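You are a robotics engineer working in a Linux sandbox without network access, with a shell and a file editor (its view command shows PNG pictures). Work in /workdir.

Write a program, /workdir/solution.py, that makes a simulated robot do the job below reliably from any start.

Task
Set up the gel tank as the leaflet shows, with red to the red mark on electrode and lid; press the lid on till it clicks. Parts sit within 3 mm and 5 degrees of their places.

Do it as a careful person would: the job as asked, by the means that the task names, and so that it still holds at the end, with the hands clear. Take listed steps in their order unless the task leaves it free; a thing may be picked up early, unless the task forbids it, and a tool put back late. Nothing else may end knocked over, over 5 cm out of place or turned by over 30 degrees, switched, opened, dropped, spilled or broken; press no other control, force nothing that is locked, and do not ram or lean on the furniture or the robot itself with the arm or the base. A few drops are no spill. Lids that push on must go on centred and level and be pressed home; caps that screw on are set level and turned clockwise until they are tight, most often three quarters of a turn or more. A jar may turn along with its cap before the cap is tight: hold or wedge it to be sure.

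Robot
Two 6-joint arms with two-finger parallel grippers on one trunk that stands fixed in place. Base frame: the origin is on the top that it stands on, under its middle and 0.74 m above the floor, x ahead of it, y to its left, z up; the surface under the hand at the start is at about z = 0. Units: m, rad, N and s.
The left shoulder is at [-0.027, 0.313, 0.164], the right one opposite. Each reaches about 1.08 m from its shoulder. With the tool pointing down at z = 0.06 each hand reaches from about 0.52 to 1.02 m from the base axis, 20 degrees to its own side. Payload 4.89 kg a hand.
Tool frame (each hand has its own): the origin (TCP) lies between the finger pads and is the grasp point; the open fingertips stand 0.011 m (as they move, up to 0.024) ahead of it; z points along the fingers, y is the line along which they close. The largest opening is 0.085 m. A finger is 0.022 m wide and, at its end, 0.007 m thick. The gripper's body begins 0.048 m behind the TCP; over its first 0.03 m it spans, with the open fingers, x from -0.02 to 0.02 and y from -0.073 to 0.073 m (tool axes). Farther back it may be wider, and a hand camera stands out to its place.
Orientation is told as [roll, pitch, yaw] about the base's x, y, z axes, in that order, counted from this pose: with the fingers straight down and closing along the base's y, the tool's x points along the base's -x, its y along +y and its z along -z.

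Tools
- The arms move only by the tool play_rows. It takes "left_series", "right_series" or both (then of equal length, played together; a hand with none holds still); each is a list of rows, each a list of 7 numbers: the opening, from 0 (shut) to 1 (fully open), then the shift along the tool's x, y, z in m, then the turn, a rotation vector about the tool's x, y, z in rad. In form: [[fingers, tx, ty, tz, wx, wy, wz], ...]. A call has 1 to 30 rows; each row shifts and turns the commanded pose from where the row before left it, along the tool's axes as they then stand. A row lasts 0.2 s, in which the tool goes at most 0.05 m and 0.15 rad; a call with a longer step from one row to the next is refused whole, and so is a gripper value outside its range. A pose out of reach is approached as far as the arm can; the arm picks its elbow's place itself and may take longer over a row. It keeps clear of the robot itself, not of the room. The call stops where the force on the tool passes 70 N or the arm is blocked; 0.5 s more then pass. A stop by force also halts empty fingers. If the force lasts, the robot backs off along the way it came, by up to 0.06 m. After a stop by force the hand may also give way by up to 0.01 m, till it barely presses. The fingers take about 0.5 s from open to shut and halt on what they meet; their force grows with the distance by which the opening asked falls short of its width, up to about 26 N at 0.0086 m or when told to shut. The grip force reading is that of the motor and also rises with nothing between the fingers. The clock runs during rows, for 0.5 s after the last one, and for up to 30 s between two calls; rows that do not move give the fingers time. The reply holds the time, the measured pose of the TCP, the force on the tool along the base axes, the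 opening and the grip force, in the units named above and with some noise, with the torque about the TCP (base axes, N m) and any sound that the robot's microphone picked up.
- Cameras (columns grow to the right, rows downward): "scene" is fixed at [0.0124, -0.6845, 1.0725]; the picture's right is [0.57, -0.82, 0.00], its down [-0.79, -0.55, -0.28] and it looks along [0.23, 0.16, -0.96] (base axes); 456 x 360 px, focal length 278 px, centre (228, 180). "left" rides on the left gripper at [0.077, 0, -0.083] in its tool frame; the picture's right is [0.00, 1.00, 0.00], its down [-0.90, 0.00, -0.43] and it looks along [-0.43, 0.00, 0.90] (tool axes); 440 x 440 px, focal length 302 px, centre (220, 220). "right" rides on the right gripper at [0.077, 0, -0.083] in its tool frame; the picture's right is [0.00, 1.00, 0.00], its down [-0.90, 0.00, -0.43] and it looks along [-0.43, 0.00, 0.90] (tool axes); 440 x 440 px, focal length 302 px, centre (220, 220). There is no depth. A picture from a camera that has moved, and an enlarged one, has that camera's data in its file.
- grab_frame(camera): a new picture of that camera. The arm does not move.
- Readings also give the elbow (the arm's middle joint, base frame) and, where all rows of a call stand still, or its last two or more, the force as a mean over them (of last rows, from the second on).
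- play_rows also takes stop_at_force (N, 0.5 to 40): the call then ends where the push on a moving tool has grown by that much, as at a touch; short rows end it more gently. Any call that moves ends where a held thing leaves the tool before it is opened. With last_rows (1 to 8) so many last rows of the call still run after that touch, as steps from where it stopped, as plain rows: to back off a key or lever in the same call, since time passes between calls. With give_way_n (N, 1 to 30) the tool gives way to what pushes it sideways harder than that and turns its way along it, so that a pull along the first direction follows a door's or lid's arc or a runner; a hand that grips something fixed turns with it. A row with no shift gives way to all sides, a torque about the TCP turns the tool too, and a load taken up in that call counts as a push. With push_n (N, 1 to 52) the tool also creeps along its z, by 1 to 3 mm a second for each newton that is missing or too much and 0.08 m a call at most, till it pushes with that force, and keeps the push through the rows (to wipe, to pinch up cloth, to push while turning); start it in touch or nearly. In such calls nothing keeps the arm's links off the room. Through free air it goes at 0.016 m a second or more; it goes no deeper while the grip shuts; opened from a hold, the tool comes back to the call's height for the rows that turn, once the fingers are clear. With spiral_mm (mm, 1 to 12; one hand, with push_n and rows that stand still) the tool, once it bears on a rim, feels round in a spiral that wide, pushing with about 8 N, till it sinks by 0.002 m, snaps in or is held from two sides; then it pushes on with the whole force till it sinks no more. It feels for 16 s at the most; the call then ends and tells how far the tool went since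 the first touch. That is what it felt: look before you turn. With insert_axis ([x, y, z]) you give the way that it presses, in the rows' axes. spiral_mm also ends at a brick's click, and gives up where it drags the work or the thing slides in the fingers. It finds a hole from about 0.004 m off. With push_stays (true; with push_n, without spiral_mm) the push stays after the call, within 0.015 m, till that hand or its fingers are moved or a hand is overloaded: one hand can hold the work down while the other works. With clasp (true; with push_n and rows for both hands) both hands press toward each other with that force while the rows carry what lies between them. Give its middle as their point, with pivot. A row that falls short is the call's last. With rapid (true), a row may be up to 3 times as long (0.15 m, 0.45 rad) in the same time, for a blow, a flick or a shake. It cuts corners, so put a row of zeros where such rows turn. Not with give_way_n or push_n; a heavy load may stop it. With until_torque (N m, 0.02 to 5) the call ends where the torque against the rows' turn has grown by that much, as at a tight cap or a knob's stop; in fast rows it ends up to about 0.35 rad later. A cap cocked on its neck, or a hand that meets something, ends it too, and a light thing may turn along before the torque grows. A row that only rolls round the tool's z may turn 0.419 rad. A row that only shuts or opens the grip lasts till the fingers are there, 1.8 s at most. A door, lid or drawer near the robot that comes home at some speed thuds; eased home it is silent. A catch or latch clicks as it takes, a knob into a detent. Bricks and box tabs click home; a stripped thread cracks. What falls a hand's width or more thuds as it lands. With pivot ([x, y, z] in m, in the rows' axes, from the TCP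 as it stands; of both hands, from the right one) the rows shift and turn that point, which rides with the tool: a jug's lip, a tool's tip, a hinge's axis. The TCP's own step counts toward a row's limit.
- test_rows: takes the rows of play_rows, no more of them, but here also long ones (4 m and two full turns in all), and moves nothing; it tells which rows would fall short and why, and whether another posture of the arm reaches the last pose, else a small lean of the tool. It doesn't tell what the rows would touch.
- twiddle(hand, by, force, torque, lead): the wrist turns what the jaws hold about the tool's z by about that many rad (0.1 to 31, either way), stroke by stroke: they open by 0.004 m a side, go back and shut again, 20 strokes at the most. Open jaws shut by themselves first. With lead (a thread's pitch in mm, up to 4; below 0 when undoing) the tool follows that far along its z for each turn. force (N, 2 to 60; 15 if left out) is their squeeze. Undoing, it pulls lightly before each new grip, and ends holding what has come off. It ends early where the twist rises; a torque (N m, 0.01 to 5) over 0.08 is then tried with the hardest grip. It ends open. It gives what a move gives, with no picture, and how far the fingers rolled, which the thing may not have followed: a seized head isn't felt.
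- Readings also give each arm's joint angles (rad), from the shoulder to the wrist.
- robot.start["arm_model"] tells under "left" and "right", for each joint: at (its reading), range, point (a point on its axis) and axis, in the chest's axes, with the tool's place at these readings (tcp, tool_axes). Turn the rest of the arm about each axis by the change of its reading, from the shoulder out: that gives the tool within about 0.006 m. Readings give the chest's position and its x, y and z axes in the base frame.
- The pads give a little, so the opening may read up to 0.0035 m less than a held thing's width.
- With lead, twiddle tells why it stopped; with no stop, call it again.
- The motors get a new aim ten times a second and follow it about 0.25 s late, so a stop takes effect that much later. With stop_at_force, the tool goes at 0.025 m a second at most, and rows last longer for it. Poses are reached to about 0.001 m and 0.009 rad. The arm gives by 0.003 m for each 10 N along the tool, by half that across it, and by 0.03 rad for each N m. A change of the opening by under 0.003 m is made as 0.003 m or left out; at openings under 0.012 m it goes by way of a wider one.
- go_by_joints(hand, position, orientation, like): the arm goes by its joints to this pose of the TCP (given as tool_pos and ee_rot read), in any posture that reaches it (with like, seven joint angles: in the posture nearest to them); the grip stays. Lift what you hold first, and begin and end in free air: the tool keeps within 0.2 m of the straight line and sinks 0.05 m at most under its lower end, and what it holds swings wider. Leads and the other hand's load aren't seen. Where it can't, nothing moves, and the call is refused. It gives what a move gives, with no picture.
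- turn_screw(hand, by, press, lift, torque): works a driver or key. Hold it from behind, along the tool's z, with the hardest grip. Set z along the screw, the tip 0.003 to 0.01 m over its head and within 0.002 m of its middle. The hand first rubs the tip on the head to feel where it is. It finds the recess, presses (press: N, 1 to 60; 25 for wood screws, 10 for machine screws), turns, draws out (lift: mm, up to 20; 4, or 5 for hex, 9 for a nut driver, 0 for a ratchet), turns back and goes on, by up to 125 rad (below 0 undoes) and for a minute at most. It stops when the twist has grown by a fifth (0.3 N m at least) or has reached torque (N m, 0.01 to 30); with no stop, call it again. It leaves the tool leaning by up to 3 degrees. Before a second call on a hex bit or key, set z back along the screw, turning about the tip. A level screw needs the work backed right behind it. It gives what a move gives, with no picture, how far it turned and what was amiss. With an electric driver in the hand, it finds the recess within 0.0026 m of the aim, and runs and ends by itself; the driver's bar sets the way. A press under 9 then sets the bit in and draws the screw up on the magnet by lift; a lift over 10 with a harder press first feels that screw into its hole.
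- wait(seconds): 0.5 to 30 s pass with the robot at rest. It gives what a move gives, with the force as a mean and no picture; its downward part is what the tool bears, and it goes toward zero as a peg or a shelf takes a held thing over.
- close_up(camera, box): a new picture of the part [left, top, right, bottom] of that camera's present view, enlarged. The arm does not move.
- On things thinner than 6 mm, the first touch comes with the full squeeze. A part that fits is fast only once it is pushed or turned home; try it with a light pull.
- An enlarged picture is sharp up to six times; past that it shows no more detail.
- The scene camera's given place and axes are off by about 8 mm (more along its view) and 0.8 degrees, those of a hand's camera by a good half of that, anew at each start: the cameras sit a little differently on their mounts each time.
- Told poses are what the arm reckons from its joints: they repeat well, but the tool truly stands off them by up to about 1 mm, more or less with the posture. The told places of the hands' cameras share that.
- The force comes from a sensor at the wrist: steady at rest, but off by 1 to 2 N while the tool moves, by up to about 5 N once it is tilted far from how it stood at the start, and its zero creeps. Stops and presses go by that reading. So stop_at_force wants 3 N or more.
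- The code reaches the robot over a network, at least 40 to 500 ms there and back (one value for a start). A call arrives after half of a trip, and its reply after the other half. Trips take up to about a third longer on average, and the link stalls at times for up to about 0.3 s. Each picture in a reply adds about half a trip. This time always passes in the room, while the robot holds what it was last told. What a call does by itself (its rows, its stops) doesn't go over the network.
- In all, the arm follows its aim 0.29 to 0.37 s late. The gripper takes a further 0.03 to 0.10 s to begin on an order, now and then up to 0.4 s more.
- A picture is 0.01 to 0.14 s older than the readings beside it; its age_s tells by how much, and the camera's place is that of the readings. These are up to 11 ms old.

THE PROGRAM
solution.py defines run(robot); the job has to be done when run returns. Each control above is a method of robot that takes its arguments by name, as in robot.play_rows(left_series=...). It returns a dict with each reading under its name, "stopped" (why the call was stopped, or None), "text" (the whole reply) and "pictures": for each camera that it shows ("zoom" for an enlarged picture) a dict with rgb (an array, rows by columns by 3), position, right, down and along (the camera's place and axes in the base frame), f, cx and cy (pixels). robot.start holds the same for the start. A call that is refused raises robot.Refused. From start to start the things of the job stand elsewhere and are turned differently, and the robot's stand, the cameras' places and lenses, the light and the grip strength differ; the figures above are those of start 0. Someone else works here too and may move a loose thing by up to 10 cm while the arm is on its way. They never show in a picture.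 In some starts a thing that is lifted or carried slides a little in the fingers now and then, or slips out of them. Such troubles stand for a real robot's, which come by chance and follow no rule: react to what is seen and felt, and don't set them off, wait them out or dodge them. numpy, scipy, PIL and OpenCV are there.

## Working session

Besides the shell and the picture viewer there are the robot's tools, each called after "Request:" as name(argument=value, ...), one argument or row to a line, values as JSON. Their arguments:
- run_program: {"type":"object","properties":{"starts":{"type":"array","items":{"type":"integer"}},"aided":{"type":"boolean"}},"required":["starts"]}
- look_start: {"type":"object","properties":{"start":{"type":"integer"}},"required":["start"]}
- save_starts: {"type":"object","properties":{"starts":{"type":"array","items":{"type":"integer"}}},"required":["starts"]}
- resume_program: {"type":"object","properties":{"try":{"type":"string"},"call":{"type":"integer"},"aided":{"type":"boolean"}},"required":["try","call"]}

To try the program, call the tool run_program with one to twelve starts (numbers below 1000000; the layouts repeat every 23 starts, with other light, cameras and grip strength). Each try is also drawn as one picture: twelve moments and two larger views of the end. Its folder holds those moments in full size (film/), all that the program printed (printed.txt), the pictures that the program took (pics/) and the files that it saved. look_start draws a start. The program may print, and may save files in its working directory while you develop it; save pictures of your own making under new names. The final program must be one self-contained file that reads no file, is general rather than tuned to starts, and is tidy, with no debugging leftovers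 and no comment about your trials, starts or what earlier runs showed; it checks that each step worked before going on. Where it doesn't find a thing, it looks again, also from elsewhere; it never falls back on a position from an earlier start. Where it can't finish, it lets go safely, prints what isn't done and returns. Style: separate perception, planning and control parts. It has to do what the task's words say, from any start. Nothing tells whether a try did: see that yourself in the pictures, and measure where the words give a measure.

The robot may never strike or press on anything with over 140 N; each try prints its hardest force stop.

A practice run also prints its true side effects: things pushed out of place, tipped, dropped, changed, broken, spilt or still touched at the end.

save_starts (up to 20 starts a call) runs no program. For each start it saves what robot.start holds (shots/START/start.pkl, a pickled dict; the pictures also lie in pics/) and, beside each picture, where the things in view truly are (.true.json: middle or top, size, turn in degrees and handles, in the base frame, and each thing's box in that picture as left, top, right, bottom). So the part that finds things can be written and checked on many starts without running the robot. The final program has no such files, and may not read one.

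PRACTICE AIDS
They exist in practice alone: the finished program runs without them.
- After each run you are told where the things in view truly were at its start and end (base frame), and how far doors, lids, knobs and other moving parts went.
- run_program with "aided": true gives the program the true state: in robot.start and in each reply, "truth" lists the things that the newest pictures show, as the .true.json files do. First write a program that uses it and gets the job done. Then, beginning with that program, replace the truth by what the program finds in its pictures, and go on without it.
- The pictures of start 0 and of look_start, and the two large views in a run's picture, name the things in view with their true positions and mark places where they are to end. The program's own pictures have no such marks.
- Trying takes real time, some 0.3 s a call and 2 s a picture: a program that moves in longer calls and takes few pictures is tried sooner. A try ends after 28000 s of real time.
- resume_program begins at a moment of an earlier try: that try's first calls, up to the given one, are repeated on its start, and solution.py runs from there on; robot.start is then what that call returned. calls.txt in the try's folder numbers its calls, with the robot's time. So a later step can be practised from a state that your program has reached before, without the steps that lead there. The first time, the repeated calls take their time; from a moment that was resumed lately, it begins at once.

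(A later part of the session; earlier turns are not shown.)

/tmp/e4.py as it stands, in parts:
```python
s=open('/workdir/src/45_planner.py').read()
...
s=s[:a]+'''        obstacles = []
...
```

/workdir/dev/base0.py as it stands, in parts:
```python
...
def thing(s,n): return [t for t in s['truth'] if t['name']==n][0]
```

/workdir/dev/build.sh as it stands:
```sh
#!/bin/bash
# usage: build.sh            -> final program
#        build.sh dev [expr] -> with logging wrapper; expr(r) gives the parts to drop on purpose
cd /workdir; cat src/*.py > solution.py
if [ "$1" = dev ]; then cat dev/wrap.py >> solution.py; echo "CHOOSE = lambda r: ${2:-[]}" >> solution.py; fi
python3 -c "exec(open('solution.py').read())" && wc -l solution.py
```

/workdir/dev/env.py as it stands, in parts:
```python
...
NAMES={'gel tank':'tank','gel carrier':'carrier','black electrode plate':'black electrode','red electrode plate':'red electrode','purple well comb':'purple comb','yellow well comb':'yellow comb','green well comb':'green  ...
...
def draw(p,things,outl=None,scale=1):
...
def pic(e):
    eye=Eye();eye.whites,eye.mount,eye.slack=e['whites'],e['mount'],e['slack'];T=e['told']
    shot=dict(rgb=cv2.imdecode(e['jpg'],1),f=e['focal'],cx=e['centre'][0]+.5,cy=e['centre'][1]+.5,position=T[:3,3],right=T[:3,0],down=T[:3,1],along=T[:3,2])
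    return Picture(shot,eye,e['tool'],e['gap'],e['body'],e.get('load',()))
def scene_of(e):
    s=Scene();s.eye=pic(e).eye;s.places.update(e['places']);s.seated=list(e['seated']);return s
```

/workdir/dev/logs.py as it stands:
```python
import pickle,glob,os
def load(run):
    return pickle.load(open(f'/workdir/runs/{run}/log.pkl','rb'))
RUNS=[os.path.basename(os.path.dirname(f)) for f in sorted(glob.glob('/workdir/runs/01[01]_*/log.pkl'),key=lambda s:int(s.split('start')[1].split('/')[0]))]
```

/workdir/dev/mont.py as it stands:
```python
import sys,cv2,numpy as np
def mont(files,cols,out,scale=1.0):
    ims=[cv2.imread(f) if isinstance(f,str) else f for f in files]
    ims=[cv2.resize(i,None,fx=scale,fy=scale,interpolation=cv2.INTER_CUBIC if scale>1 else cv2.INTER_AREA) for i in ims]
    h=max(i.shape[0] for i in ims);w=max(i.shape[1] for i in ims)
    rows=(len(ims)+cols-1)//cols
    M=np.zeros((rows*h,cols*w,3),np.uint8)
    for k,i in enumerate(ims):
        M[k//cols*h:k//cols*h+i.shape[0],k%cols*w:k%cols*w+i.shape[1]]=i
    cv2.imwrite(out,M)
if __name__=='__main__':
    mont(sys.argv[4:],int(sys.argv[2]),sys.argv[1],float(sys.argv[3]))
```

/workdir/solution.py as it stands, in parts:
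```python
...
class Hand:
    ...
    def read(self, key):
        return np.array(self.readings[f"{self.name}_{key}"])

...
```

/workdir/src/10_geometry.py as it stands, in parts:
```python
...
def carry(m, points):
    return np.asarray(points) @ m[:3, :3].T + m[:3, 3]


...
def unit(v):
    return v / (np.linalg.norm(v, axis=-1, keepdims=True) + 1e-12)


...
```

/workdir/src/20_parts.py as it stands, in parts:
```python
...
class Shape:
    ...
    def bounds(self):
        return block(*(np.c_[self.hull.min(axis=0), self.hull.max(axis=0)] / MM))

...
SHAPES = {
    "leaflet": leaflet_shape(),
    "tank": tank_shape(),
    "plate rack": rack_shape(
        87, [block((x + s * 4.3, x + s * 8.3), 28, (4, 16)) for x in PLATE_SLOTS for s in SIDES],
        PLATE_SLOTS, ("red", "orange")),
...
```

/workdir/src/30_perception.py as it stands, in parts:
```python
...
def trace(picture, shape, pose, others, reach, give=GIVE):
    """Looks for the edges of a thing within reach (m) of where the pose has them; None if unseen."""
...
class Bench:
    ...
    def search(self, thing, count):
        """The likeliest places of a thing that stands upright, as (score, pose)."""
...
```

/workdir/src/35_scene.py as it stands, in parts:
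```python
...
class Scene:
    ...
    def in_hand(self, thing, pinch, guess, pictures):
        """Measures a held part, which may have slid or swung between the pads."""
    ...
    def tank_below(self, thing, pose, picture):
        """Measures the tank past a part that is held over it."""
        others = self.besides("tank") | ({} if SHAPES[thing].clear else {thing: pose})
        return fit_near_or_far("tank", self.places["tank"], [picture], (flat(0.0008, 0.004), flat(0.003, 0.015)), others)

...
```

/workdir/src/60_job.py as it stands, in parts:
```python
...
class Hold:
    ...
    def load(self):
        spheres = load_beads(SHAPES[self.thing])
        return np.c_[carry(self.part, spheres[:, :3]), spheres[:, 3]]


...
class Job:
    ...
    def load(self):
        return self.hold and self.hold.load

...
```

```bash
cd /workdir; awk '$1>425 && $1<585' runs/020_start151/trace.txt | cut -c1-200 | sed 's/play_rows STOP stopped in//; s/the force on the tool changed by as much as was asked; the commanded pose now l//' ; echo; awk '$1>305 && $1<345' runs/020_start149/trace.txt | cut -c1-200
```

```text
 427.6  pic 54 shift
 427.6  accept purple comb 0.88/44 moved 0.8mm 0.8deg err [-1.5  0.7  0.1] yaw 98.7/-81.0 tilt 0.7/0
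 427.6  sits purple comb [-0.5 -0.9  0.4]
 427.6 > shift yellow comb #213
 427.6  > plan yellow comb #213
 427.6   = direct True pinch 0 merit 0.054 drop 0.0 tilt 23/23 tip [ 0.   4.2 36.2]
 427.6  > take yellow comb #213
 432.4   pic 55 take
 432.4   accept yellow comb 0.98/44 moved 0.1mm 0.2deg err [-0.9  0.5 -0. ] yaw 90.0/-90.0 tilt 0.0/0
 442.8  > insert #221
 445.5   pic 56 hover
 445.5   pic 57 hover
 445.5   in hand yellow comb 0.92/30 shift [ 0.4  0.7 -4.1] [-0.3  0.  -0. ] err [-1.4 -0.2  1.7] yaw 98.7/-81.0 tilt 0.3/2
 447.4   accept tank 0.84/110 moved 0.3mm 0.1deg err [-0.7  0.5 -0.4] yaw 99.1/99.0 tilt 0.0/0
 447.4   > lower #225
 449.6      #228  row 13 (right hand): the force on the tool changed by as much as was asked; the commanded pose now   F [ 0.7 -0.6 -0.9] gap 0.0048
 452.9    = height 21.5
 455.9   pic 58 hover
 455.9   pic 59 hover
 455.9   in hand yellow comb 0.87/30 shift [ 0.1  1.1 -0. ] [-0.7  0.  -0. ] err [-0.2 -0.2  0.8] yaw 99.2/-81.0 tilt 0.5/8
 457.8   accept tank 0.89/112 moved 0.4mm 0.0deg err [-1.1  0.4 -0.5] yaw 99.1/99.0 tilt 0.0/0
 457.8   > lower #233
 460.0      #236  row 15 (right hand): the force on the tool changed by as much as was asked; the commanded pose now   F [ 0.2 -0.6 -1. ] gap 0.0053
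 463.6    = height 18.8
 465.3   > check_tank #237
 467.4    pic 60 look
 470.3    pic 61 look
 470.3    accept tank 0.77/347 moved 0.8mm 0.0deg err [-1.   1.2 -0.7] yaw 99.1/99.0 tilt 0.0/0
 473.9   pic 62 hover
 473.9   pic 63 hover
 473.9   in hand yellow comb 0.87/32 shift [-0.2  0.2 -0.2] [-0.2 -0.  -0. ] err [-0.5 -0.6  0. ] yaw 99.0/-82.0 tilt 0.4/11
 475.8   accept tank 0.82/138 moved 0.7mm 0.0deg err [-0.8  0.5 -0.7] yaw 99.0/99.0 tilt 0.0/0
 475.8   > lower #245
 478.0      #248  row 14 (right hand): the force on the tool changed by as much as was asked; the commanded pose now   F [ 1.9 -1.1  0.2] gap 0.0053
 481.4    = height 18.5
 484.4   pic 64 hover
 484.4   pic 65 hover
 484.4   in hand yellow comb 0.80/34 shift [0.1 0.4 0.3] [-0.2  0.  -0. ] err [-0.1 -0.6  0.4] yaw 99.0/-81.0 tilt 0.2/12
 486.4   accept tank 0.84/135 moved 0.3mm 0.0deg err [-1.1  0.3 -0.6] yaw 99.1/99.0 tilt 0.0/0
 486.4   > lower #253
 488.5      #256  row 14 (right hand): the force on the tool changed by as much as was asked; the commanded pose now   F [ 1.3 -0.3  0.1] gap 0.0053
 492.1    = height 18.5
 495.1   pic 66 hover
 495.1   pic 67 hover
 495.1   in hand yellow comb 0.82/32 shift [ 0.1 -0.1  0.2] [ 0.1  0.  -0. ] err [ 0.3 -0.6  0.3] yaw 99.1/-82.0 tilt 0.2/13
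 497.0   accept tank 0.83/133 moved 0.3mm 0.0deg err [-0.8  0.4 -0.5] yaw 99.1/99.0 tilt 0.0/0
 497.0   > lower #261
 499.2      #264  row 14 (right hand): the force on the tool changed by as much as was asked; the commanded pose now   F [ 0.9 -1.2  0. ] gap 0.0053
 502.7    = height 18.8
 505.7   pic 68 hover
 505.7   pic 69 hover
 505.7   in hand yellow comb 0.82/33 shift [-0.2 -0.1 -0.4] [ 0. -0. -0.] err [-0.3  0.3  0.5] yaw 99.1/-81.0 tilt 0.1/13
 507.6   accept tank 0.82/135 moved 0.2mm 0.0deg err [-1.   0.4 -0.5] yaw 99.0/99.0 tilt 0.0/0
 507.6   > lower #269
 509.8      #272  row 15 (right hand): the force on the tool changed by as much as was asked; the commanded pose now   F [ 0.7 -0.7 -0.4] gap 0.0053
 513.5    = height 17.2
 515.2   !! Setback the yellow comb does not go into its seat
 515.2  > put_back #273
 517.9     #275  row 11 (right hand): the force on the tool changed by as much as was asked; the commanded pose now   F [ 1.3 -1.2  0.4] gap 0.0053
 525.3  > search_for yellow comb #278
 527.9   pic 70 look
 527.9   NO TRAVEL to [  48.7 -660.6  306. ] from [ 264.3 -758.1  370.4]
 534.3   pic 71 look
 534.3   > hunt yellow comb #282
 534.3    accept yellow comb 0.86/136 moved 7.1mm 179.6deg err [-0.1  1.2 -1.4] yaw -90.5/-91.0 tilt 25.1/26
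 534.3    = True
 538.8   pic 72 look
 543.1   pic 73 look
 545.8   pic 74 look
 545.8   accept yellow comb 0.78/249 moved 1.2mm 0.5deg err [-0.4  0.6 -0.5] yaw -90.4/-91.0 tilt 25.5/26
 545.8  NOT SEATED yellow comb [-202.4   50.9  -14. ]
 545.8 > shift yellow comb #288
 545.8  > plan yellow comb #288
 545.8   = direct True pinch 0 merit 0.054 drop 0.0 tilt 25/0 tip [ 0.   5.  30.5]
 545.8  > take yellow comb #288
 548.8   pic 75 take
 548.8   accept yellow comb 0.94/47 moved 0.2mm 0.1deg err [-0.3  0.4 -0.5] yaw -90.5/-91.0 tilt 25.5/26
 559.2  > insert #296
 561.5   pic 76 hover
 561.5   pic 77 hover
 561.5   in hand yellow comb 0.91/60 shift [-0.2  0.1 -0.1] [ 0. -0. -0.] err [ 0.2  0.1 -0.7] yaw -81.1/-81.0 tilt 0.0/0
 563.5   accept tank 0.83/68 moved 0.5mm 0.0deg err [-0.6  0.1 -0.4] yaw 99.1/99.0 tilt 0.0/0
 563.5   > lower #300
 565.6      #303  row 19 (right hand): the force on the tool changed by as much as was asked; the commanded pose now   F [ 0.1 -0.8  0.9] gap 0.0048
 570.1    = height -0.3
 574.5  pic 78 shift
 574.5  accept yellow comb 0.98/47 moved 0.3mm 0.4deg err [-0.6  0.9 -0.3] yaw -81.1/-81.0 tilt 0.4/0
 574.5  sits yellow comb [-0.2  0.1  0.2]
 574.5 > shift green comb #307
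 574.5  > plan green comb #307
 574.5   = direct True pinch 0 merit 0.051 drop 0.0 tilt 23/23 tip [  0.  -10.8  33.3]
 574.5  > take green comb #307
 579.8   pic 79 take
 579.8   accept green comb 0.99/44 moved 0.2mm 0.1deg err [-0.8  0.3 -0.1] yaw 90.1/-90.0 tilt 0.0/0

 305.5    = height -0.6
 309.3  pic 44 shift
 309.3  accept green comb 0.96/47 moved 0.8mm 0.6deg err [ 1.5  1.2 -0.6] yaw -2.8/178.0 tilt 0.3/0
 309.3  sits green comb [-0.3 -0.1 -0.7]
 309.3 > inspect #182
 309.3  > check_tank #182
 311.3   pic 45 look
 313.5   pic 46 look
 313.5   accept tank 0.76/263 moved 0.9mm 0.0deg err [0.5 0.7 0.1] yaw 177.8/178.0 tilt 0.0/0
 313.5  accept red electrode 0.79/148 moved 1.5mm 1.0deg err [ 0.7  2.1 -0.7] yaw -2.1/178.0 tilt 0.6/0
 313.5  sits red electrode [ 0.8  0.5 -0.3]
 313.5  accept black electrode 0.85/146 moved 0.8mm 0.6deg err [ 1.   0.8 -0.4] yaw -2.6/178.0 tilt 0.6/0
 313.5  sits black electrode [-0.6  0.1  0. ]
 313.5  accept carrier 0.89/393 moved 1.3mm 0.2deg err [1.1 0.8 0.3] yaw -2.1/-2.0 tilt 0.2/0
 313.5  sits carrier [-0.7 -0.2  0.2]
 313.5  accept first gate 0.93/125 moved 1.5mm 0.4deg err [1.2 1.7 0.1] yaw -2.7/178.0 tilt 0.3/0
 313.5  sits first gate [0.  0.3 0. ]
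 313.5  accept second gate 0.82/143 moved 0.3mm 1.0deg err [0.5 1.1 0.3] yaw -2.3/178.0 tilt 0.8/0
 313.5  sits second gate [ 0.3 -0.6  0.2]
 313.5  accept purple comb 0.76/141 moved 0.8mm 0.7deg err [ 0.9  1.1 -0.3] yaw -2.8/178.0 tilt 0.5/0
 313.5  sits purple comb [-0.4 -0.3 -0.4]
 313.5  accept yellow comb 0.81/126 moved 0.7mm 0.3deg err [ 0.4  1.3 -0.1] yaw -2.3/178.0 tilt 0.7/0
 313.5  sits yellow comb [-0.9 -0.6 -0.2]
 313.5  accept green comb 0.86/145 moved 0.9mm 0.2deg err [ 1.1  1.3 -0.1] yaw -2.9/178.0 tilt 0.4/0
 313.5  sits green comb [-0.6 -0.7 -0.2]
 313.5 > shift lid #186
 313.5  > plan lid #186
 313.5   = direct True pinch 0 merit 0.067 drop 0.0 tilt 0/0 tip [ 0.  0. 49.]
 313.5  > take lid #186
 317.4   pic 47 take
 317.4   accept lid 0.81/126 moved 0.5mm 0.0deg err [1.4 1.2 0.1] yaw -92.0/-92.0 tilt 0.0/0
 328.3   !! Setback the fingers missed the lid
 328.3  > put_back #196
 328.3  > search_for lid #196
 330.6   pic 48 look
 333.3   pic 49 look
 333.3   accept lid 0.85/294 moved 66.5mm 0.2deg err [ 1.6  0.9 -0. ] yaw -91.8/-91.0 tilt 0.0/0
 333.3   > check_closely lid #200
 336.0    pic 50 look
 336.0    accept lid 0.80/157 moved 0.5mm 0.0deg err [1.1 0.9 0.1] yaw -91.8/-91.0 tilt 0.0/0
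 336.0    = True
 336.0 > shift lid #202
 336.0  > plan lid #202
 336.0   = direct True pinch 0 merit 0.067 drop 0.0 tilt 0/0 tip [ 0.  0. 49.]
 336.0  > take lid #202
 339.6   pic 51 take
 339.6   accept lid 0.84/127 moved 0.6mm 0.1deg err [1.2 1.5 0. ] yaw -91.7/-91.0 tilt 0.0/0
```

```bash
cd /workdir; dev/build.sh; awk 'length>120 {print FILENAME": "FNR": "length}' src/*.py; python3 -m pyflakes solution.py 2>&1 | head; python3 - <<'E'
import ast,re,collections
src=open('/workdir/solution.py').read();tree=ast.parse(src)
names=collections.Counter(re.findall(r'[A-Za-z_][A-Za-z_0-9]*',re.sub(r'""".*?"""','',re.sub(r'#.*','',src),flags=re.S)))
for n in ast.walk(tree):
    if isinstance(n,(ast.FunctionDef,ast.ClassDef)) and names[n.name]<2: print('unused',n.name)
    if isinstance(n,ast.Name) and isinstance(n.ctx,ast.Store) and names[n.id]<2: print('unused var',n.id,n.lineno)
    if isinstance(n,ast.Attribute) and isinstance(n.ctx,ast.Store) and names[n.attr]<2: print('unused attr',n.attr,n.lineno)
    if isinstance(n,ast.alias) and names[(n.asname or n.name).split('.')[0]]<2: print('unused import',n.name)
    if isinstance(n,ast.FunctionDef):
        used={m.id for m in ast.walk(n) if isinstance(m,ast.Name) and isinstance(m.ctx,ast.Load)}
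        for a in n.args.args:
            if a.arg not in used and a.arg!='self': print('unused arg',n.name,a.arg)
        for m in ast.walk(n):
            if isinstance(m,ast.Name) and isinstance(m.ctx,ast.Store) and m.id not in used and m.id!='_': print('unused local',n.name,m.id)
E
grep -n "^# [A-Z]\|^# ---" solution.py | grep -v -- ---
```

```text
2140 solution.py
src/35_scene.py: 223: 121
src/35_scene.py: 243: 123
src/40_arm.py: 33: 122
src/45_planner.py: 346: 122
src/45_planner.py: 363: 123
python3.13: No module named pyflakes
unused run
unused arg calibrate pictures
unused local calibrate pictures
unused arg check_closely pictures
unused local check_closely pictures
17:# Geometry
94:# The things of the job, measured in mm. Each has its origin under its middle
311:# A leaflet's origin is the middle of its lower front edge; its face leans back along y.
349:# Each rack's slots, the height at which parts stand in them, and the parts that it keeps.
355:# The leaflet's steps in their order: the parts of each, and their seats (x, z) in the tank.
377:# Perception
991:# Planning: the arms and what they must keep clear of
1164:# Planning: grasps, paths and viewpoints
1609:# Control
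```

```bash
cd /workdir; python3 - <<'E'
import glob,re,collections
C=collections.defaultdict(list)
for f in sorted(glob.glob('runs/01[5678]_start*/trace.txt')+glob.glob('runs/020*/trace.txt')):
    cur=None;hs=[];thing=None;sh=[]
    def flush():
        if cur and hs: C[thing.split()[-1]].append((f.split('/')[1],hs[:],sh[:1],plan))
    for l in open(f):
        m=re.search(r'> (?:shift|install) (.*) #',l)
        if m: flush();thing=m.group(1);cur=None;hs=[];sh=[]
        if '= direct' in l: 
            flush();cur=None;hs=[];sh=[];plan=re.search(r'pinch.*',l).group(0)
        if '> insert' in l: cur=1
        m=re.search(r'= height (.*)',l)
        if m and cur: hs.append(float(m.group(1)))
        m=re.search(r'in hand .*? (\d\.\d\d/\d+ shift .*?\] \[.*?\])',l)
        if m and cur: sh.append(m.group(1))
    flush()
for k,v in C.items():
    print(k,len(v),collections.Counter(len(x[1]) for x in v))
    for x in v:
        if len(x[1])>1: print('   ',*x)
E
```

```text
electrode 112 Counter({1: 109, 2: 2, 4: 1})
    015_start6 [35.7, 0.7] ['0.85/91 shift [-1.1  0.8 -7.5] [ 0.2 -0.2  0.1]'] pinch 0 merit 0.046 drop 0.0 tilt 15/15 tip [ 0.   3.7 39.9]
    016_start19 [13.0, 0.2] ['0.77/88 shift [-0.5  1.6  0.1] [-0.3 -0.2 -0.1]'] pinch 0 merit 0.069 drop 0.0 tilt 0/0 tip [ 0.  0. 37.]
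    017_start102 [35.0, 34.6, 35.2, 1.5] ['0.83/203 shift [-1.2  0.1  0.8] [-0.1  0.1  0. ]'] pinch 1 merit 0.014 drop 0.0 tilt 51/37 tip [-5.7  0.  42.8]
carrier 55 Counter({1: 55})
gate 108 Counter({1: 107, 2: 1})
    015_start14 [18.8, 0.1] ['0.94/73 shift [ 0.1  0.  -1.2] [-1. -0. -0.]'] pinch 0 merit 0.072 drop 0.0 tilt 0/0 tip [ 0.   0.  22.5]
comb 142 Counter({1: 113, 2: 16, 5: 4, 4: 3, 3: 3, 6: 3})
    015_start15 [6.0, 5.6, 10.0, 0.0] ['0.77/53 shift [-0.9  0.3  0.4] [-0.1 -0.  -0.1]'] pinch 0 merit 0.069 drop 0.0 tilt 7/8 tip [ 0.  -1.7 20.7]
    015_start21 [6.0, 6.0, -0.7] ['0.78/48 shift [ 0.3  0.7 -0.9] [-0.4  0.   0. ]'] pinch 0 merit 0.072 drop 0.0 tilt 0/0 tip [ 0.  -0.  21.5]
    015_start6 [21.4, 21.5, 20.2, 21.0, 19.4, 19.6] ['0.92/29 shift [ -0.8  -1.1 -16.3] [-5.  -0.  -0.1]'] pinch 0 merit 0.059 drop 0.0 tilt 30/30 tip [ 0.  -3.3 27.5]
    016_start14 [6.0, 0.4] ['0.92/54 shift [-0.5 -0.2  0.3] [ 0. -0.  0.]'] pinch 0 merit 0.070 drop 0.0 tilt 0/0 tip [ 0. -0. 29.]
    016_start17 [5.7, -0.2] ['0.78/53 shift [-0.9 -0.8  0.4] [ 0.2 -0.1 -0.1]'] pinch 0 merit 0.073 drop 0.0 tilt 0/0 tip [ 0.  -0.  21.5]
    016_start7 [20.8, -0.7] ['0.93/48 shift [-0.1  0.2 -0.4] [-0.1  0.   0. ]'] pinch 0 merit 0.069 drop 0.0 tilt 0/0 tip [ 0.  -0.  21.5]
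    016_start7 [22.0, 0.5] ['0.69/36 shift [-0.8 -0.1  1. ] [ 0.3 -0.1 -0.1]'] pinch 0 merit 0.068 drop 0.0 tilt 8/8 tip [ 0.   1.7 20.7]
    017_start100 [5.3, -0.0] ['0.61/86 shift [2.4 0.9 1.8] [-0.3  0.1 -0.2]'] pinch 0 merit 0.069 drop 0.0 tilt 0/0 tip [ 0.  -0.  30.5]
    017_start105 [22.1, 22.0, 10.7, 8.3, 22.1, 2.1] ['0.74/32 shift [-0.9  1.1 -5.1] [-0.4 -0.  -0. ]'] pinch 0 merit 0.062 drop 0.0 tilt 23/23 tip [ 0.   3.6 24.6]
    017_start108 [21.3, 21.6, 5.5, 0.0] ['0.83/57 shift [ 1.1 -0.1 -1.2] [0.1 0.1 0.1]'] pinch 0 merit 0.072 drop 0.0 tilt 0/0 tip [ 0.  -0.  21.5]
    017_start108 [22.2, 6.1, 8.1, 6.8, 0.2] ['0.76/64 shift [ 1.2 -0.8 -0.4] [0.2 0.1 0.1]'] pinch 0 merit 0.069 drop 0.0 tilt 0/0 tip [ 0.  -0.  30.5]
    017_start108 [23.0, 22.0, 22.2, 22.0, 1.2] ['0.76/55 shift [ 1.6 -0.9  0.5] [0.5 0.1 0.2]'] pinch 0 merit 0.072 drop 0.0 tilt 0/0 tip [ 0.  -0.  18.5]
    017_start109 [7.0, 0.5] ['0.78/57 shift [-1.2 -0.9  0.3] [ 1.2 -0.1 -0.2]'] pinch 0 merit 0.073 drop 0.0 tilt 0/0 tip [ 0.  -0.  21.5]
    017_start110 [22.1, 22.1, 5.1, 0.4] ['0.65/56 shift [-1.3 -0.9  0.6] [ 0.5 -0.   0.1]'] pinch 0 merit 0.072 drop 0.0 tilt 0/0 tip [ 0.  -0.  21.5]
    018_start112 [20.8, 0.9] ['0.76/58 shift [1.2 0.7 0.3] [-0.5  0.1 -0.1]'] pinch 0 merit 0.072 drop 0.0 tilt 0/0 tip [ 0.  -0.  21.5]
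    018_start113 [5.8, 0.3] ['0.82/44 shift [ 0.5  0.7 -0. ] [-0.3 -0.1  0. ]'] pinch 0 merit 0.072 drop 0.0 tilt 0/0 tip [ 0.  -0.  21.5]
    018_start114 [6.5, 22.3, 6.2, 22.0, 0.8] ['0.91/48 shift [ 0.4 -0.3  1.9] [ 0.9  0.  -0. ]'] pinch 0 merit 0.070 drop 0.0 tilt 0/0 tip [ 0. -0. 29.]
    018_start114 [22.2, 0.0] ['0.83/40 shift [ 0.4 -0.4  1.6] [ 0.6  0.  -0. ]'] pinch 0 merit 0.072 drop 0.0 tilt 0/0 tip [ 0.  -0.  21.5]
    018_start116 [22.5, 21.9, 0.3] ['0.69/45 shift [-0.8  1.   1.8] [-0.6 -0.  -0.1]'] pinch 0 merit 0.071 drop 0.0 tilt 0/0 tip [ 0.  -0.  21.5]
    018_start116 [23.2, 22.3, 22.1, 21.7, 0.6] ['0.75/44 shift [-0.7  1.   1.4] [-0.4 -0.  -0.1]'] pinch 0 merit 0.067 drop 0.0 tilt 0/0 tip [ 0.  -0.  21.5]
    018_start118 [6.7, 0.1] ['0.80/51 shift [ 0.8 -0.2  0.8] [ 0.6  0.  -0.1]'] pinch 0 merit 0.071 drop 0.0 tilt 0/0 tip [ 0.  -0.  21.5]
    018_start120 [5.8, 0.4] ['0.63/52 shift [ 1.2 -0.2  1.1] [0.3 0.1 0. ]'] pinch 0 merit 0.058 drop 0.0 tilt 15/15 tip [ 0.   5.5 34.5]
    020_start135 [18.9, 0.4] ['0.86/46 shift [-0.2  0.1 -3.4] [ 0.9  0.  -0. ]'] pinch 0 merit 0.070 drop 0.0 tilt 0/0 tip [ 0.  10.  21.5]
    020_start137 [22.3, 6.1, 1.1] ['0.55/82 shift [2.  0.1 1. ] [0.7 0.1 0. ]'] pinch 0 merit 0.072 drop 0.0 tilt 0/0 tip [ 0.  -0.  21.5]
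    020_start137 [27.2, 4.1] ['0.64/67 shift [ 1.7  0.5 -2.1] [ 0.7  0.  -0.2]'] pinch 0 merit 0.061 drop 0.0 tilt 0/0 tip [ 0.  -0.  21.5]
    020_start140 [23.7, 1.4] ['0.88/26 shift [0.3 0.7 2.2] [-0.7  0.  -0. ]'] pinch 0 merit 0.063 drop 0.0 tilt 23/22 tip [ 0.   3.6 24.6]
    020_start140 [6.1, 0.3] ['0.86/30 shift [ 0.6 -0.7  0.1] [ 0.4  0.  -0. ]'] pinch 0 merit 0.064 drop 0.0 tilt 15/15 tip [ 0.   3.2 21.3]
    020_start143 [5.9, 0.6] ['0.88/47 shift [ 0.6 -0.3  1. ] [ 0.5  0.  -0.1]'] pinch 0 merit 0.072 drop 0.0 tilt 0/0 tip [ 0.  -0.  21.5]
    020_start151 [21.5, 18.8, 18.5, 18.5, 18.8, 17.2] ['0.92/30 shift [ 0.4  0.7 -4.1] [-0.3  0.  -0. ]'] pinch 0 merit 0.054 drop 0.0 tilt 23/23 tip [ 0.   4.2 36.2]
lid 42 Counter({1: 41, 2: 1})
    017_start100 [-7.1, -9.4] ['0.68/82 shift [  0.2  -0.6 -11.4] [-0.   0.2 -0.3]'] pinch 0 merit 0.069 drop 0.0 tilt 0/0 tip [ 0.  0. 49.]
```

```bash
cd /workdir; export OMP_NUM_THREADS=1 OPENBLAS_NUM_THREADS=1; grep -E "mount|in hand|height|pic .* hover|accept tank" runs/020_start137/trace.txt | cut -c1-150 | awk '$1<60 || ($1>215 && $1<400)'; cat dev/show.py
```

```text
  25.4  accept tank 0.68/762 at [551.7 324.5  -0. ] err [-0.3 -2.5 -0. ] yaw 89.1/88.0 tilt 0.0/0
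  41.2   = True mount [-6.6 -2.3 -2.3] [4.2 1.7 0.5] err [-0.5  2.5  0.1] yaw 88.6/88.0 tilt 0.0/0
 217.3    = height 0.7
 239.0   pic 34 hover
 239.0   pic 35 hover
 239.0   in hand purple comb 0.54/82 shift [ 2.  -0.4  0.9] [0.5 0.  0. ] err [-2.2  2.4  0.4] yaw 88.4/88.0 tilt 0.7/0
 241.0   accept tank 0.91/60 moved 0.2mm 0.0deg err [-0.7  2.4 -0.1] yaw 88.5/88.0 tilt 0.0/0
 247.2    = height 0.7
 268.0   pic 38 hover
 268.0   pic 39 hover
 268.0   in hand yellow comb 0.55/82 shift [2.  0.1 1. ] [0.7 0.1 0. ] err [-2.4  2.7  0.2] yaw 88.8/89.0 tilt 0.8/0
 269.9   accept tank 0.84/69 moved 0.1mm 0.0deg err [-0.6  2.4 -0.2] yaw 88.5/88.0 tilt 0.0/0
 275.5    = height 22.3
 278.3   pic 40 hover
 278.3   pic 41 hover
 278.3   in hand yellow comb 0.71/60 shift [-0.5 -0.2  0. ] [-0.1  0.   0.1] err [-1.5  2.   0.1] yaw 88.8/89.0 tilt 0.2/1
 280.3   accept tank 0.86/68 moved 0.1mm 0.0deg err [-0.4  2.4 -0.1] yaw 88.6/88.0 tilt 0.0/0
 286.6    = height 6.1
 293.4    accept tank 0.83/233 moved 0.1mm 0.0deg err [-0.4  2.5 -0. ] yaw 88.6/88.0 tilt 0.0/0
 296.1   pic 44 hover
 296.1   pic 45 hover
 296.1   in hand yellow comb 0.55/81 shift [ 0.4  0.2 -0. ] [0.2 0.  0.1] err [-2.2  2.1  0.9] yaw 88.1/88.0 tilt 0.2/1
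 298.3   accept tank 0.87/67 moved 0.1mm 0.0deg err [-0.5  2.5 -0. ] yaw 88.6/88.0 tilt 0.0/0
 304.7    = height 1.1
 326.7   pic 48 hover
 326.7   pic 49 hover
 326.7   in hand green comb 0.64/67 shift [ 1.7  0.5 -2.1] [ 0.7  0.  -0.2] err [-3.   2.6  5.6] yaw 88.5/89.0 tilt 0.8/2
 328.7   accept tank 0.90/58 moved 0.5mm 0.0deg err [-0.   2.4 -0. ] yaw 88.5/88.0 tilt 0.0/0
 333.8    = height 27.2
 336.4   pic 50 hover
 336.4   pic 51 hover
 336.4   in hand green comb 0.66/66 shift [-0.   0.2 -1.4] [0.4 0.  0. ] err [-3.1  2.7  3.8] yaw 88.9/89.0 tilt 0.3/1
 338.3   accept tank 0.89/61 moved 0.3mm 0.0deg err [-0.3  2.6  0. ] yaw 88.5/88.0 tilt 0.0/0
 344.4    = height 4.1
 353.9   accept tank 0.87/265 moved 0.2mm 0.1deg err [-0.3  2.4  0. ] yaw 88.6/88.0 tilt 0.0/0
 374.9   pic 56 hover
 374.9   in hand lid 0.67/91 shift [ 2.3 -0.4 -0.7] [-0.   0.1  0. ] err [ 0.1  1.9 -1. ] yaw 88.8/89.0 tilt 0.1/0
UPTO=60;exec(open('/workdir/dev/env.py').read())
L=load(sys.argv[1]);ims=[]
for i in eval(sys.argv[2]):
    e=L[i];p=pic(e);T=dict(L[min(i+1,len(L)-1)]['places'])
    if e['hold']: T[e['hold'][0]]=e['tool']@e['hold'][1]
    im=draw(p,T if len(sys.argv)<6 else {},scale=440/p.rgb.shape[0]*float(sys.argv[4]) if len(sys.argv)>4 else 440/p.rgb.shape[0])
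    cv2.putText(im,f"{i} {e['tag']}",(3,14),0,0.45,(0,0,255),1);ims.append(im)
mont(ims,int(sys.argv[3]) if len(sys.argv)>3 else 4,'/workdir/dev/m.png')
```

```bash
cd /workdir; export OMP_NUM_THREADS=1 OPENBLAS_NUM_THREADS=1; cat dev/t20.py; cat > dev/t28.py <<'E'
UPTO=60;exec(open('/workdir/dev/env.py').read())
ims=[]
for run,i in eval(sys.argv[1]):
    L=load(run);e=L[i];s=scene_of(e);thing,part=e['hold'];ps=[pic(L[i]),pic(L[i+1])];guess=e['tool']@part
    r=s.in_hand(thing,SHAPES[thing].pinches[0],guess,ps)
    for pose in (guess,r.pose): ims.append(draw(ps[1],{thing:pose},scale=600/ps[1].rgb.shape[0]))
    ims.append(cv2.resize(ps[1].rgb[...,::-1],(600,600),interpolation=cv2.INTER_CUBIC))
mont(ims,3,'/workdir/dev/m.png')
E
python3 dev/t28.py "[('020_start137',38),('020_start151',56)]"
```

```text
UPTO=60;exec(open('/workdir/dev/env.py').read())
C=pickle.load(open('/workdir/dev/held.pkl','rb'))
R=np.random.default_rng(1);bad=Counter();tot=Counter();low=Counter();sup={}
for n,i,E in C:
    e=E[0];th=e['hold'][0];sh=SHAPES[th]
    if len(sys.argv)>1 and not any(a in th for a in sys.argv[1:]): continue
    P=[pic(x) for x in E];s=scene_of(e);guess=e['tool']@e['hold'][1]
    ax=np.abs(e['hold'][1][1,:3]).argmax()
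    pinch=min([p for p in sh.pinches if p.axis==ax],key=lambda p:abs(p.width-e['gap']))
    mid=sh.bounds[0];c=[t for t in e['truth'] if NAMES.get(t['name'],'gate' if 'gate' in t['name'] else '?') in th]
    if not c: continue
    true=np.array(min(c,key=lambda t:np.linalg.norm(t['centre']-carry(guess,mid)))['centre'])
    r=s.in_hand(th,pinch,guess,P)
    ref=max([fit(th,frame(true-carry(g,mid))@g,P,(.002,.002,.002,.01,.01,.01),s.besides(th)) for g in (guess,r.pose)]+[r],key=lambda x:x.support)
    kind=th.split()[-1];sup.setdefault(kind,[]).append(ref.support)
    out=[];tcp=e['tool'][:3,3]
    for k in range(5):
        d=np.r_[R.normal(0,.0013,2),R.uniform(-.002,.008),R.normal(0,.02)*ref.pose[:3,ax]]
        g=frame(tcp)@twist_frame(d)@frame(-tcp)@ref.pose if k else guess
        q=s.in_hand(th,pinch,g,P) if k else r;m=(carry(q.pose,mid)-carry(ref.pose,mid))*1e3
        b=np.linalg.norm(m[:2])>1.7 or abs(m[2])>3.5;bad[kind]+=b and q.support>=.45;low[kind]+=q.support<.45;tot[kind]+=1
        if b and (k==0 or kind=='lid'): out.append((k,m.round(1).tolist(),round(q.support,2)))
    if out: print(n,i,th,'ref %.2f'%ref.support,(carry(ref.pose,mid)-true)*1e3,out)
for k in tot: print(k,'bad',bad[k],'low',low[k],'of',tot[k],'support',np.percentile(sup[k],[0,10,50]))
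```

View /workdir/dev/m.png

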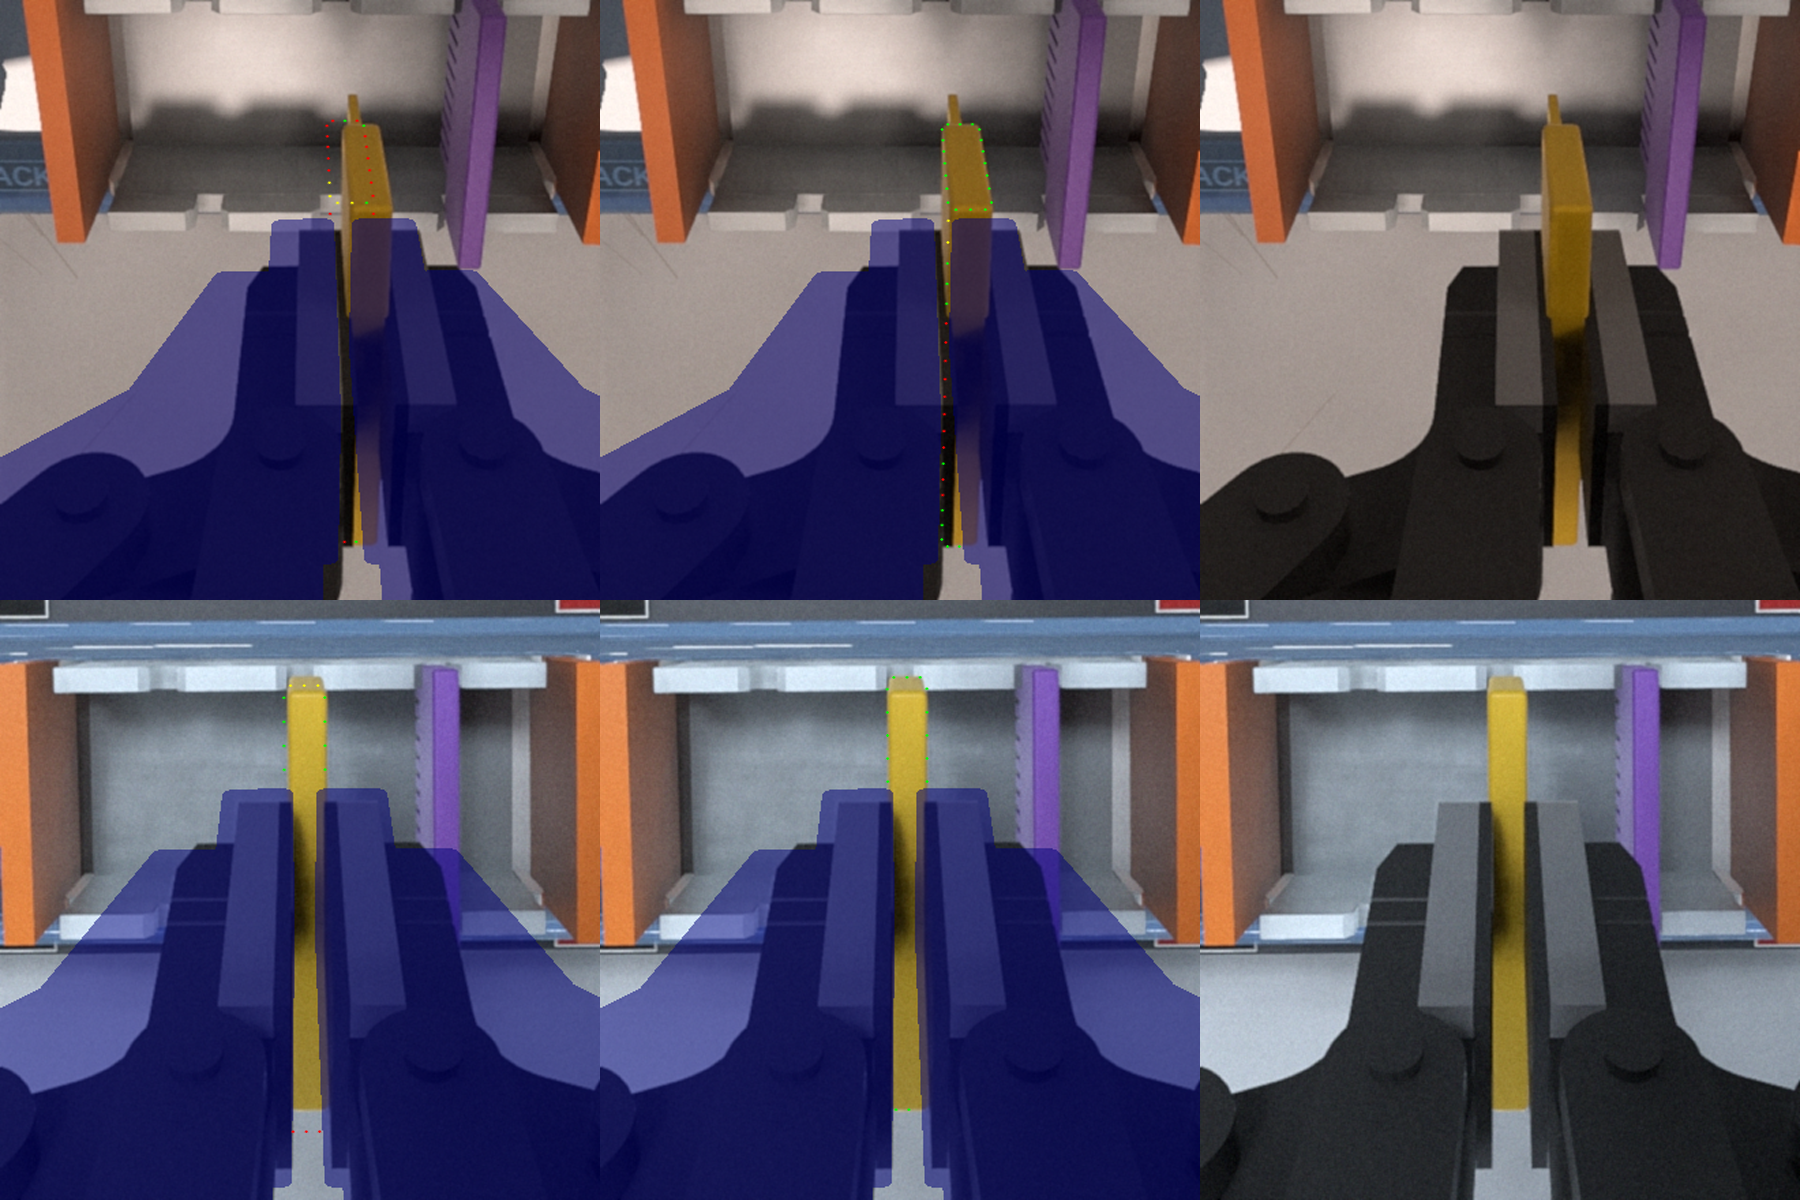

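```bash
cd /workdir; export OMP_NUM_THREADS=1 OPENBLAS_NUM_THREADS=1; cat > dev/t29.py <<'E'
import pickle,glob,re,sys,numpy as np
UPTO=60;exec(open('/workdir/dev/env.py').read())
C=[]
for f in sorted(glob.glob('/workdir/runs/01[678]_start*/log.pkl')+glob.glob('/workdir/runs/020_start*/log.pkl')):
    L=pickle.load(open(f,'rb'));T=open(f.replace('log.pkl','trace.txt')).read().split('\n')
    for k,l in enumerate(T):
        if '> insert' in l:
            m=re.search(r'pic (\d+) hover',T[k+1])
            if not m: continue
            i=int(m.group(1));h=[float(x.split('height')[1]) for x in T[k:k+9] if '= height' in x]
            if not h: continue
            E=[L[i]]+([L[i+1]] if 'hover' in T[k+2] and 'pic' in T[k+2] else [])
            C.append((f.split('/')[-2],i,E,h[0]))
pickle.dump(C,open('/workdir/dev/held2.pkl','wb'));print(len(C))
E
python3 dev/t29.py; cat > dev/t30.py <<'E'
UPTO=60;exec(open('/workdir/dev/env.py').read())
C=pickle.load(open('/workdir/dev/held2.pkl','rb'));out={}
for n,i,E,h in C:
    e=E[0];th=e['hold'][0];sh=SHAPES[th];kind=th.split()[-1]
    if kind not in sys.argv[1:]: continue
    P=[pic(x) for x in E];s=scene_of(e);guess=e['tool']@e['hold'][1]
    ax=np.abs(e['hold'][1][1,:3]).argmax()
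    if ax!=0: continue
    mid=sh.bounds[0];c=[t for t in e['truth'] if NAMES.get(t['name'],'gate' if 'gate' in t['name'] else '?') in th];tk=[t for t in e['truth'] if t['name']=='gel tank']
    if not c or not tk: continue
    true=np.array(min(c,key=lambda t:np.linalg.norm(t['centre']-carry(guess,mid)))['centre'])
    r=s.in_hand(th,sh.pinches[0],guess,P);t=s.tank_below(th,r.pose,P[0])
    y=unit(e['tool'][:3,1]*(1,1,0));x=np.cross(y,(0,0,-1));A=np.array([x,y,(0,0,1)])*1e3
    te=carry(t.pose,(0,0,.024))-tk[0]['centre']
    out.setdefault(kind,[]).append(np.r_[A@(carry(guess,mid)-true-te),A@(carry(r.pose,mid)-true-te),h,np.degrees(np.arcsin(e['tool'][:3,0][2])),A@te])
for k,v in out.items():
    v=np.array(v);still=np.abs(v[:,2])<2.2
    print(k,len(v),still.sum(),'prior mean',v[still,:3].mean(0),'sd',v[still,:3].std(0),'| fit mean',v[still,3:6].mean(0),'sd',v[still,3:6].std(0),'| slid fit',v[~still,3:6].mean(0),v[~still,3:6].std(0))
    print(v[v[:,6]>4.5].round(1))
E
python3 dev/t30.py comb & python3 dev/t30.py gate electrode > /tmp/x; wait; cat /tmp/x
```

```text
367
comb 107 96 prior mean [ 0.49  0.1  -0.29] sd [1.12 1.03 0.69] | fit mean [0.31 0.14 0.02] sd [0.74 0.52 0.69] | slid fit [ 0.02 -0.12  0.52] [1.39 0.44 2.36]
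[[  1.1   0.1   0.1   0.9  -0.3   0.4   6.    0.3  -0.3  -0.1  -1. ]
 [  1.5   0.1   0.2   0.7  -0.9   0.6   5.7   0.3  -2.3  -0.6  -0.1]
 [  0.   -0.2  -0.6   0.2  -0.3  -1.   20.8  -0.2  -0.1   0.1   0.6]
 [ -0.    1.4  -0.6  -0.1   0.6   0.4  22.    7.6   0.2  -1.1   0.9]
 [ -2.   -2.5  -2.3  -1.1  -0.1  -0.6   5.3   0.2   0.1   2.1   1.6]
 [ -0.3   0.4   7.2   0.8  -0.6   2.1  22.1  22.5   0.8   0.8  -0.3]
 [  1.2  -1.6   0.9   1.   -0.5  -0.3  21.3   0.   -0.3   1.7  -1. ]
 [  2.8  -0.5   1.    1.9   0.7   0.7  22.2   0.2  -0.4   0.9  -1.2]
 [  2.5  -2.2  -0.1   1.6  -0.7   0.4  23.   -0.1  -0.5   1.7  -1. ]
 [  1.2   0.4  -0.    0.3  -0.8   0.2   7.    0.   -1.8  -1.8  -0.1]
 [  2.1   1.3  -0.4   1.2   0.1   0.1  22.1  -0.    0.6  -1.    0.3]
 [  1.5   1.3   0.    0.7   0.1   0.3  20.8  -0.1   0.4  -1.   -0.3]
 [  1.5   1.    0.2   0.8   0.5   0.2   5.8  -0.2  -0.2  -1.2  -0. ]
 [  1.1  -0.3  -1.3   0.8   0.2   0.6   6.5   0.1  -0.2   0.4   0.3]
 [  1.7  -0.4  -0.9   1.3   0.    0.7  22.2  -0.4  -1.    0.3   0.3]
 [  2.8  -1.   -0.4   1.8  -0.3   1.4  22.5   0.3  -2.9   0.8   0.3]
 [  3.2  -1.   -0.1   2.2  -0.2   1.3  23.2   0.2  -3.1   0.1   0.2]
 [ -0.1  -0.6  -0.3  -0.3   0.2   0.5   6.7   0.4   0.3   1.2   0.9]
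 [  1.2  -0.4  -1.4   1.    0.8  -0.2   5.8 -14.6  -0.6   0.8   0.3]
 [  0.2   0.1   1.2   0.1   0.3  -2.1  18.9  -0.2  -0.8   0.2   0.7]
 [  0.7  -1.7  -0.7   0.8   0.3   0.3  22.3   0.1   0.6   2.4  -0.2]
 [  2.5  -1.6   7.8   3.    0.1   5.6  27.2   0.1   0.1   2.4  -0. ]
 [  1.1   0.3  -0.1   1.8   0.5   2.1  23.7  22.3   0.8  -0.4  -0.8]
 [  0.8   0.2  -0.2   0.1   0.7  -0.1   6.1  14.7   1.1  -0.5  -0.8]
 [  1.4  -0.   -0.3   1.1   0.6   0.8   5.9  -0.1  -1.7  -1.    0.4]
 [  0.1  -0.9   6.2   0.8  -0.6   2.2  21.5  22.7   0.6   0.6  -0.4]]
electrode 84 76 prior mean [ 0.12 -0.11 -0.05] sd [1.22 0.92 0.63] | fit mean [0.02 0.01 0.32] sd [0.75 0.41 0.72] | slid fit [0.07 0.07 0.56] [0.77 0.42 0.48]
[[-2.8  0.2 -0.6 -1.2 -0.4 -0.5 13.   0.   1.4 -0.3 -0. ]]
gate 82 76 prior mean [ 0.    0.03 -0.01] sd [1.04 0.95 0.64] | fit mean [-0.12  0.08  0.35] sd [0.67 0.44 0.63] | slid fit [0.26 0.25 0.24] [0.43 0.29 0.45]
[]
```

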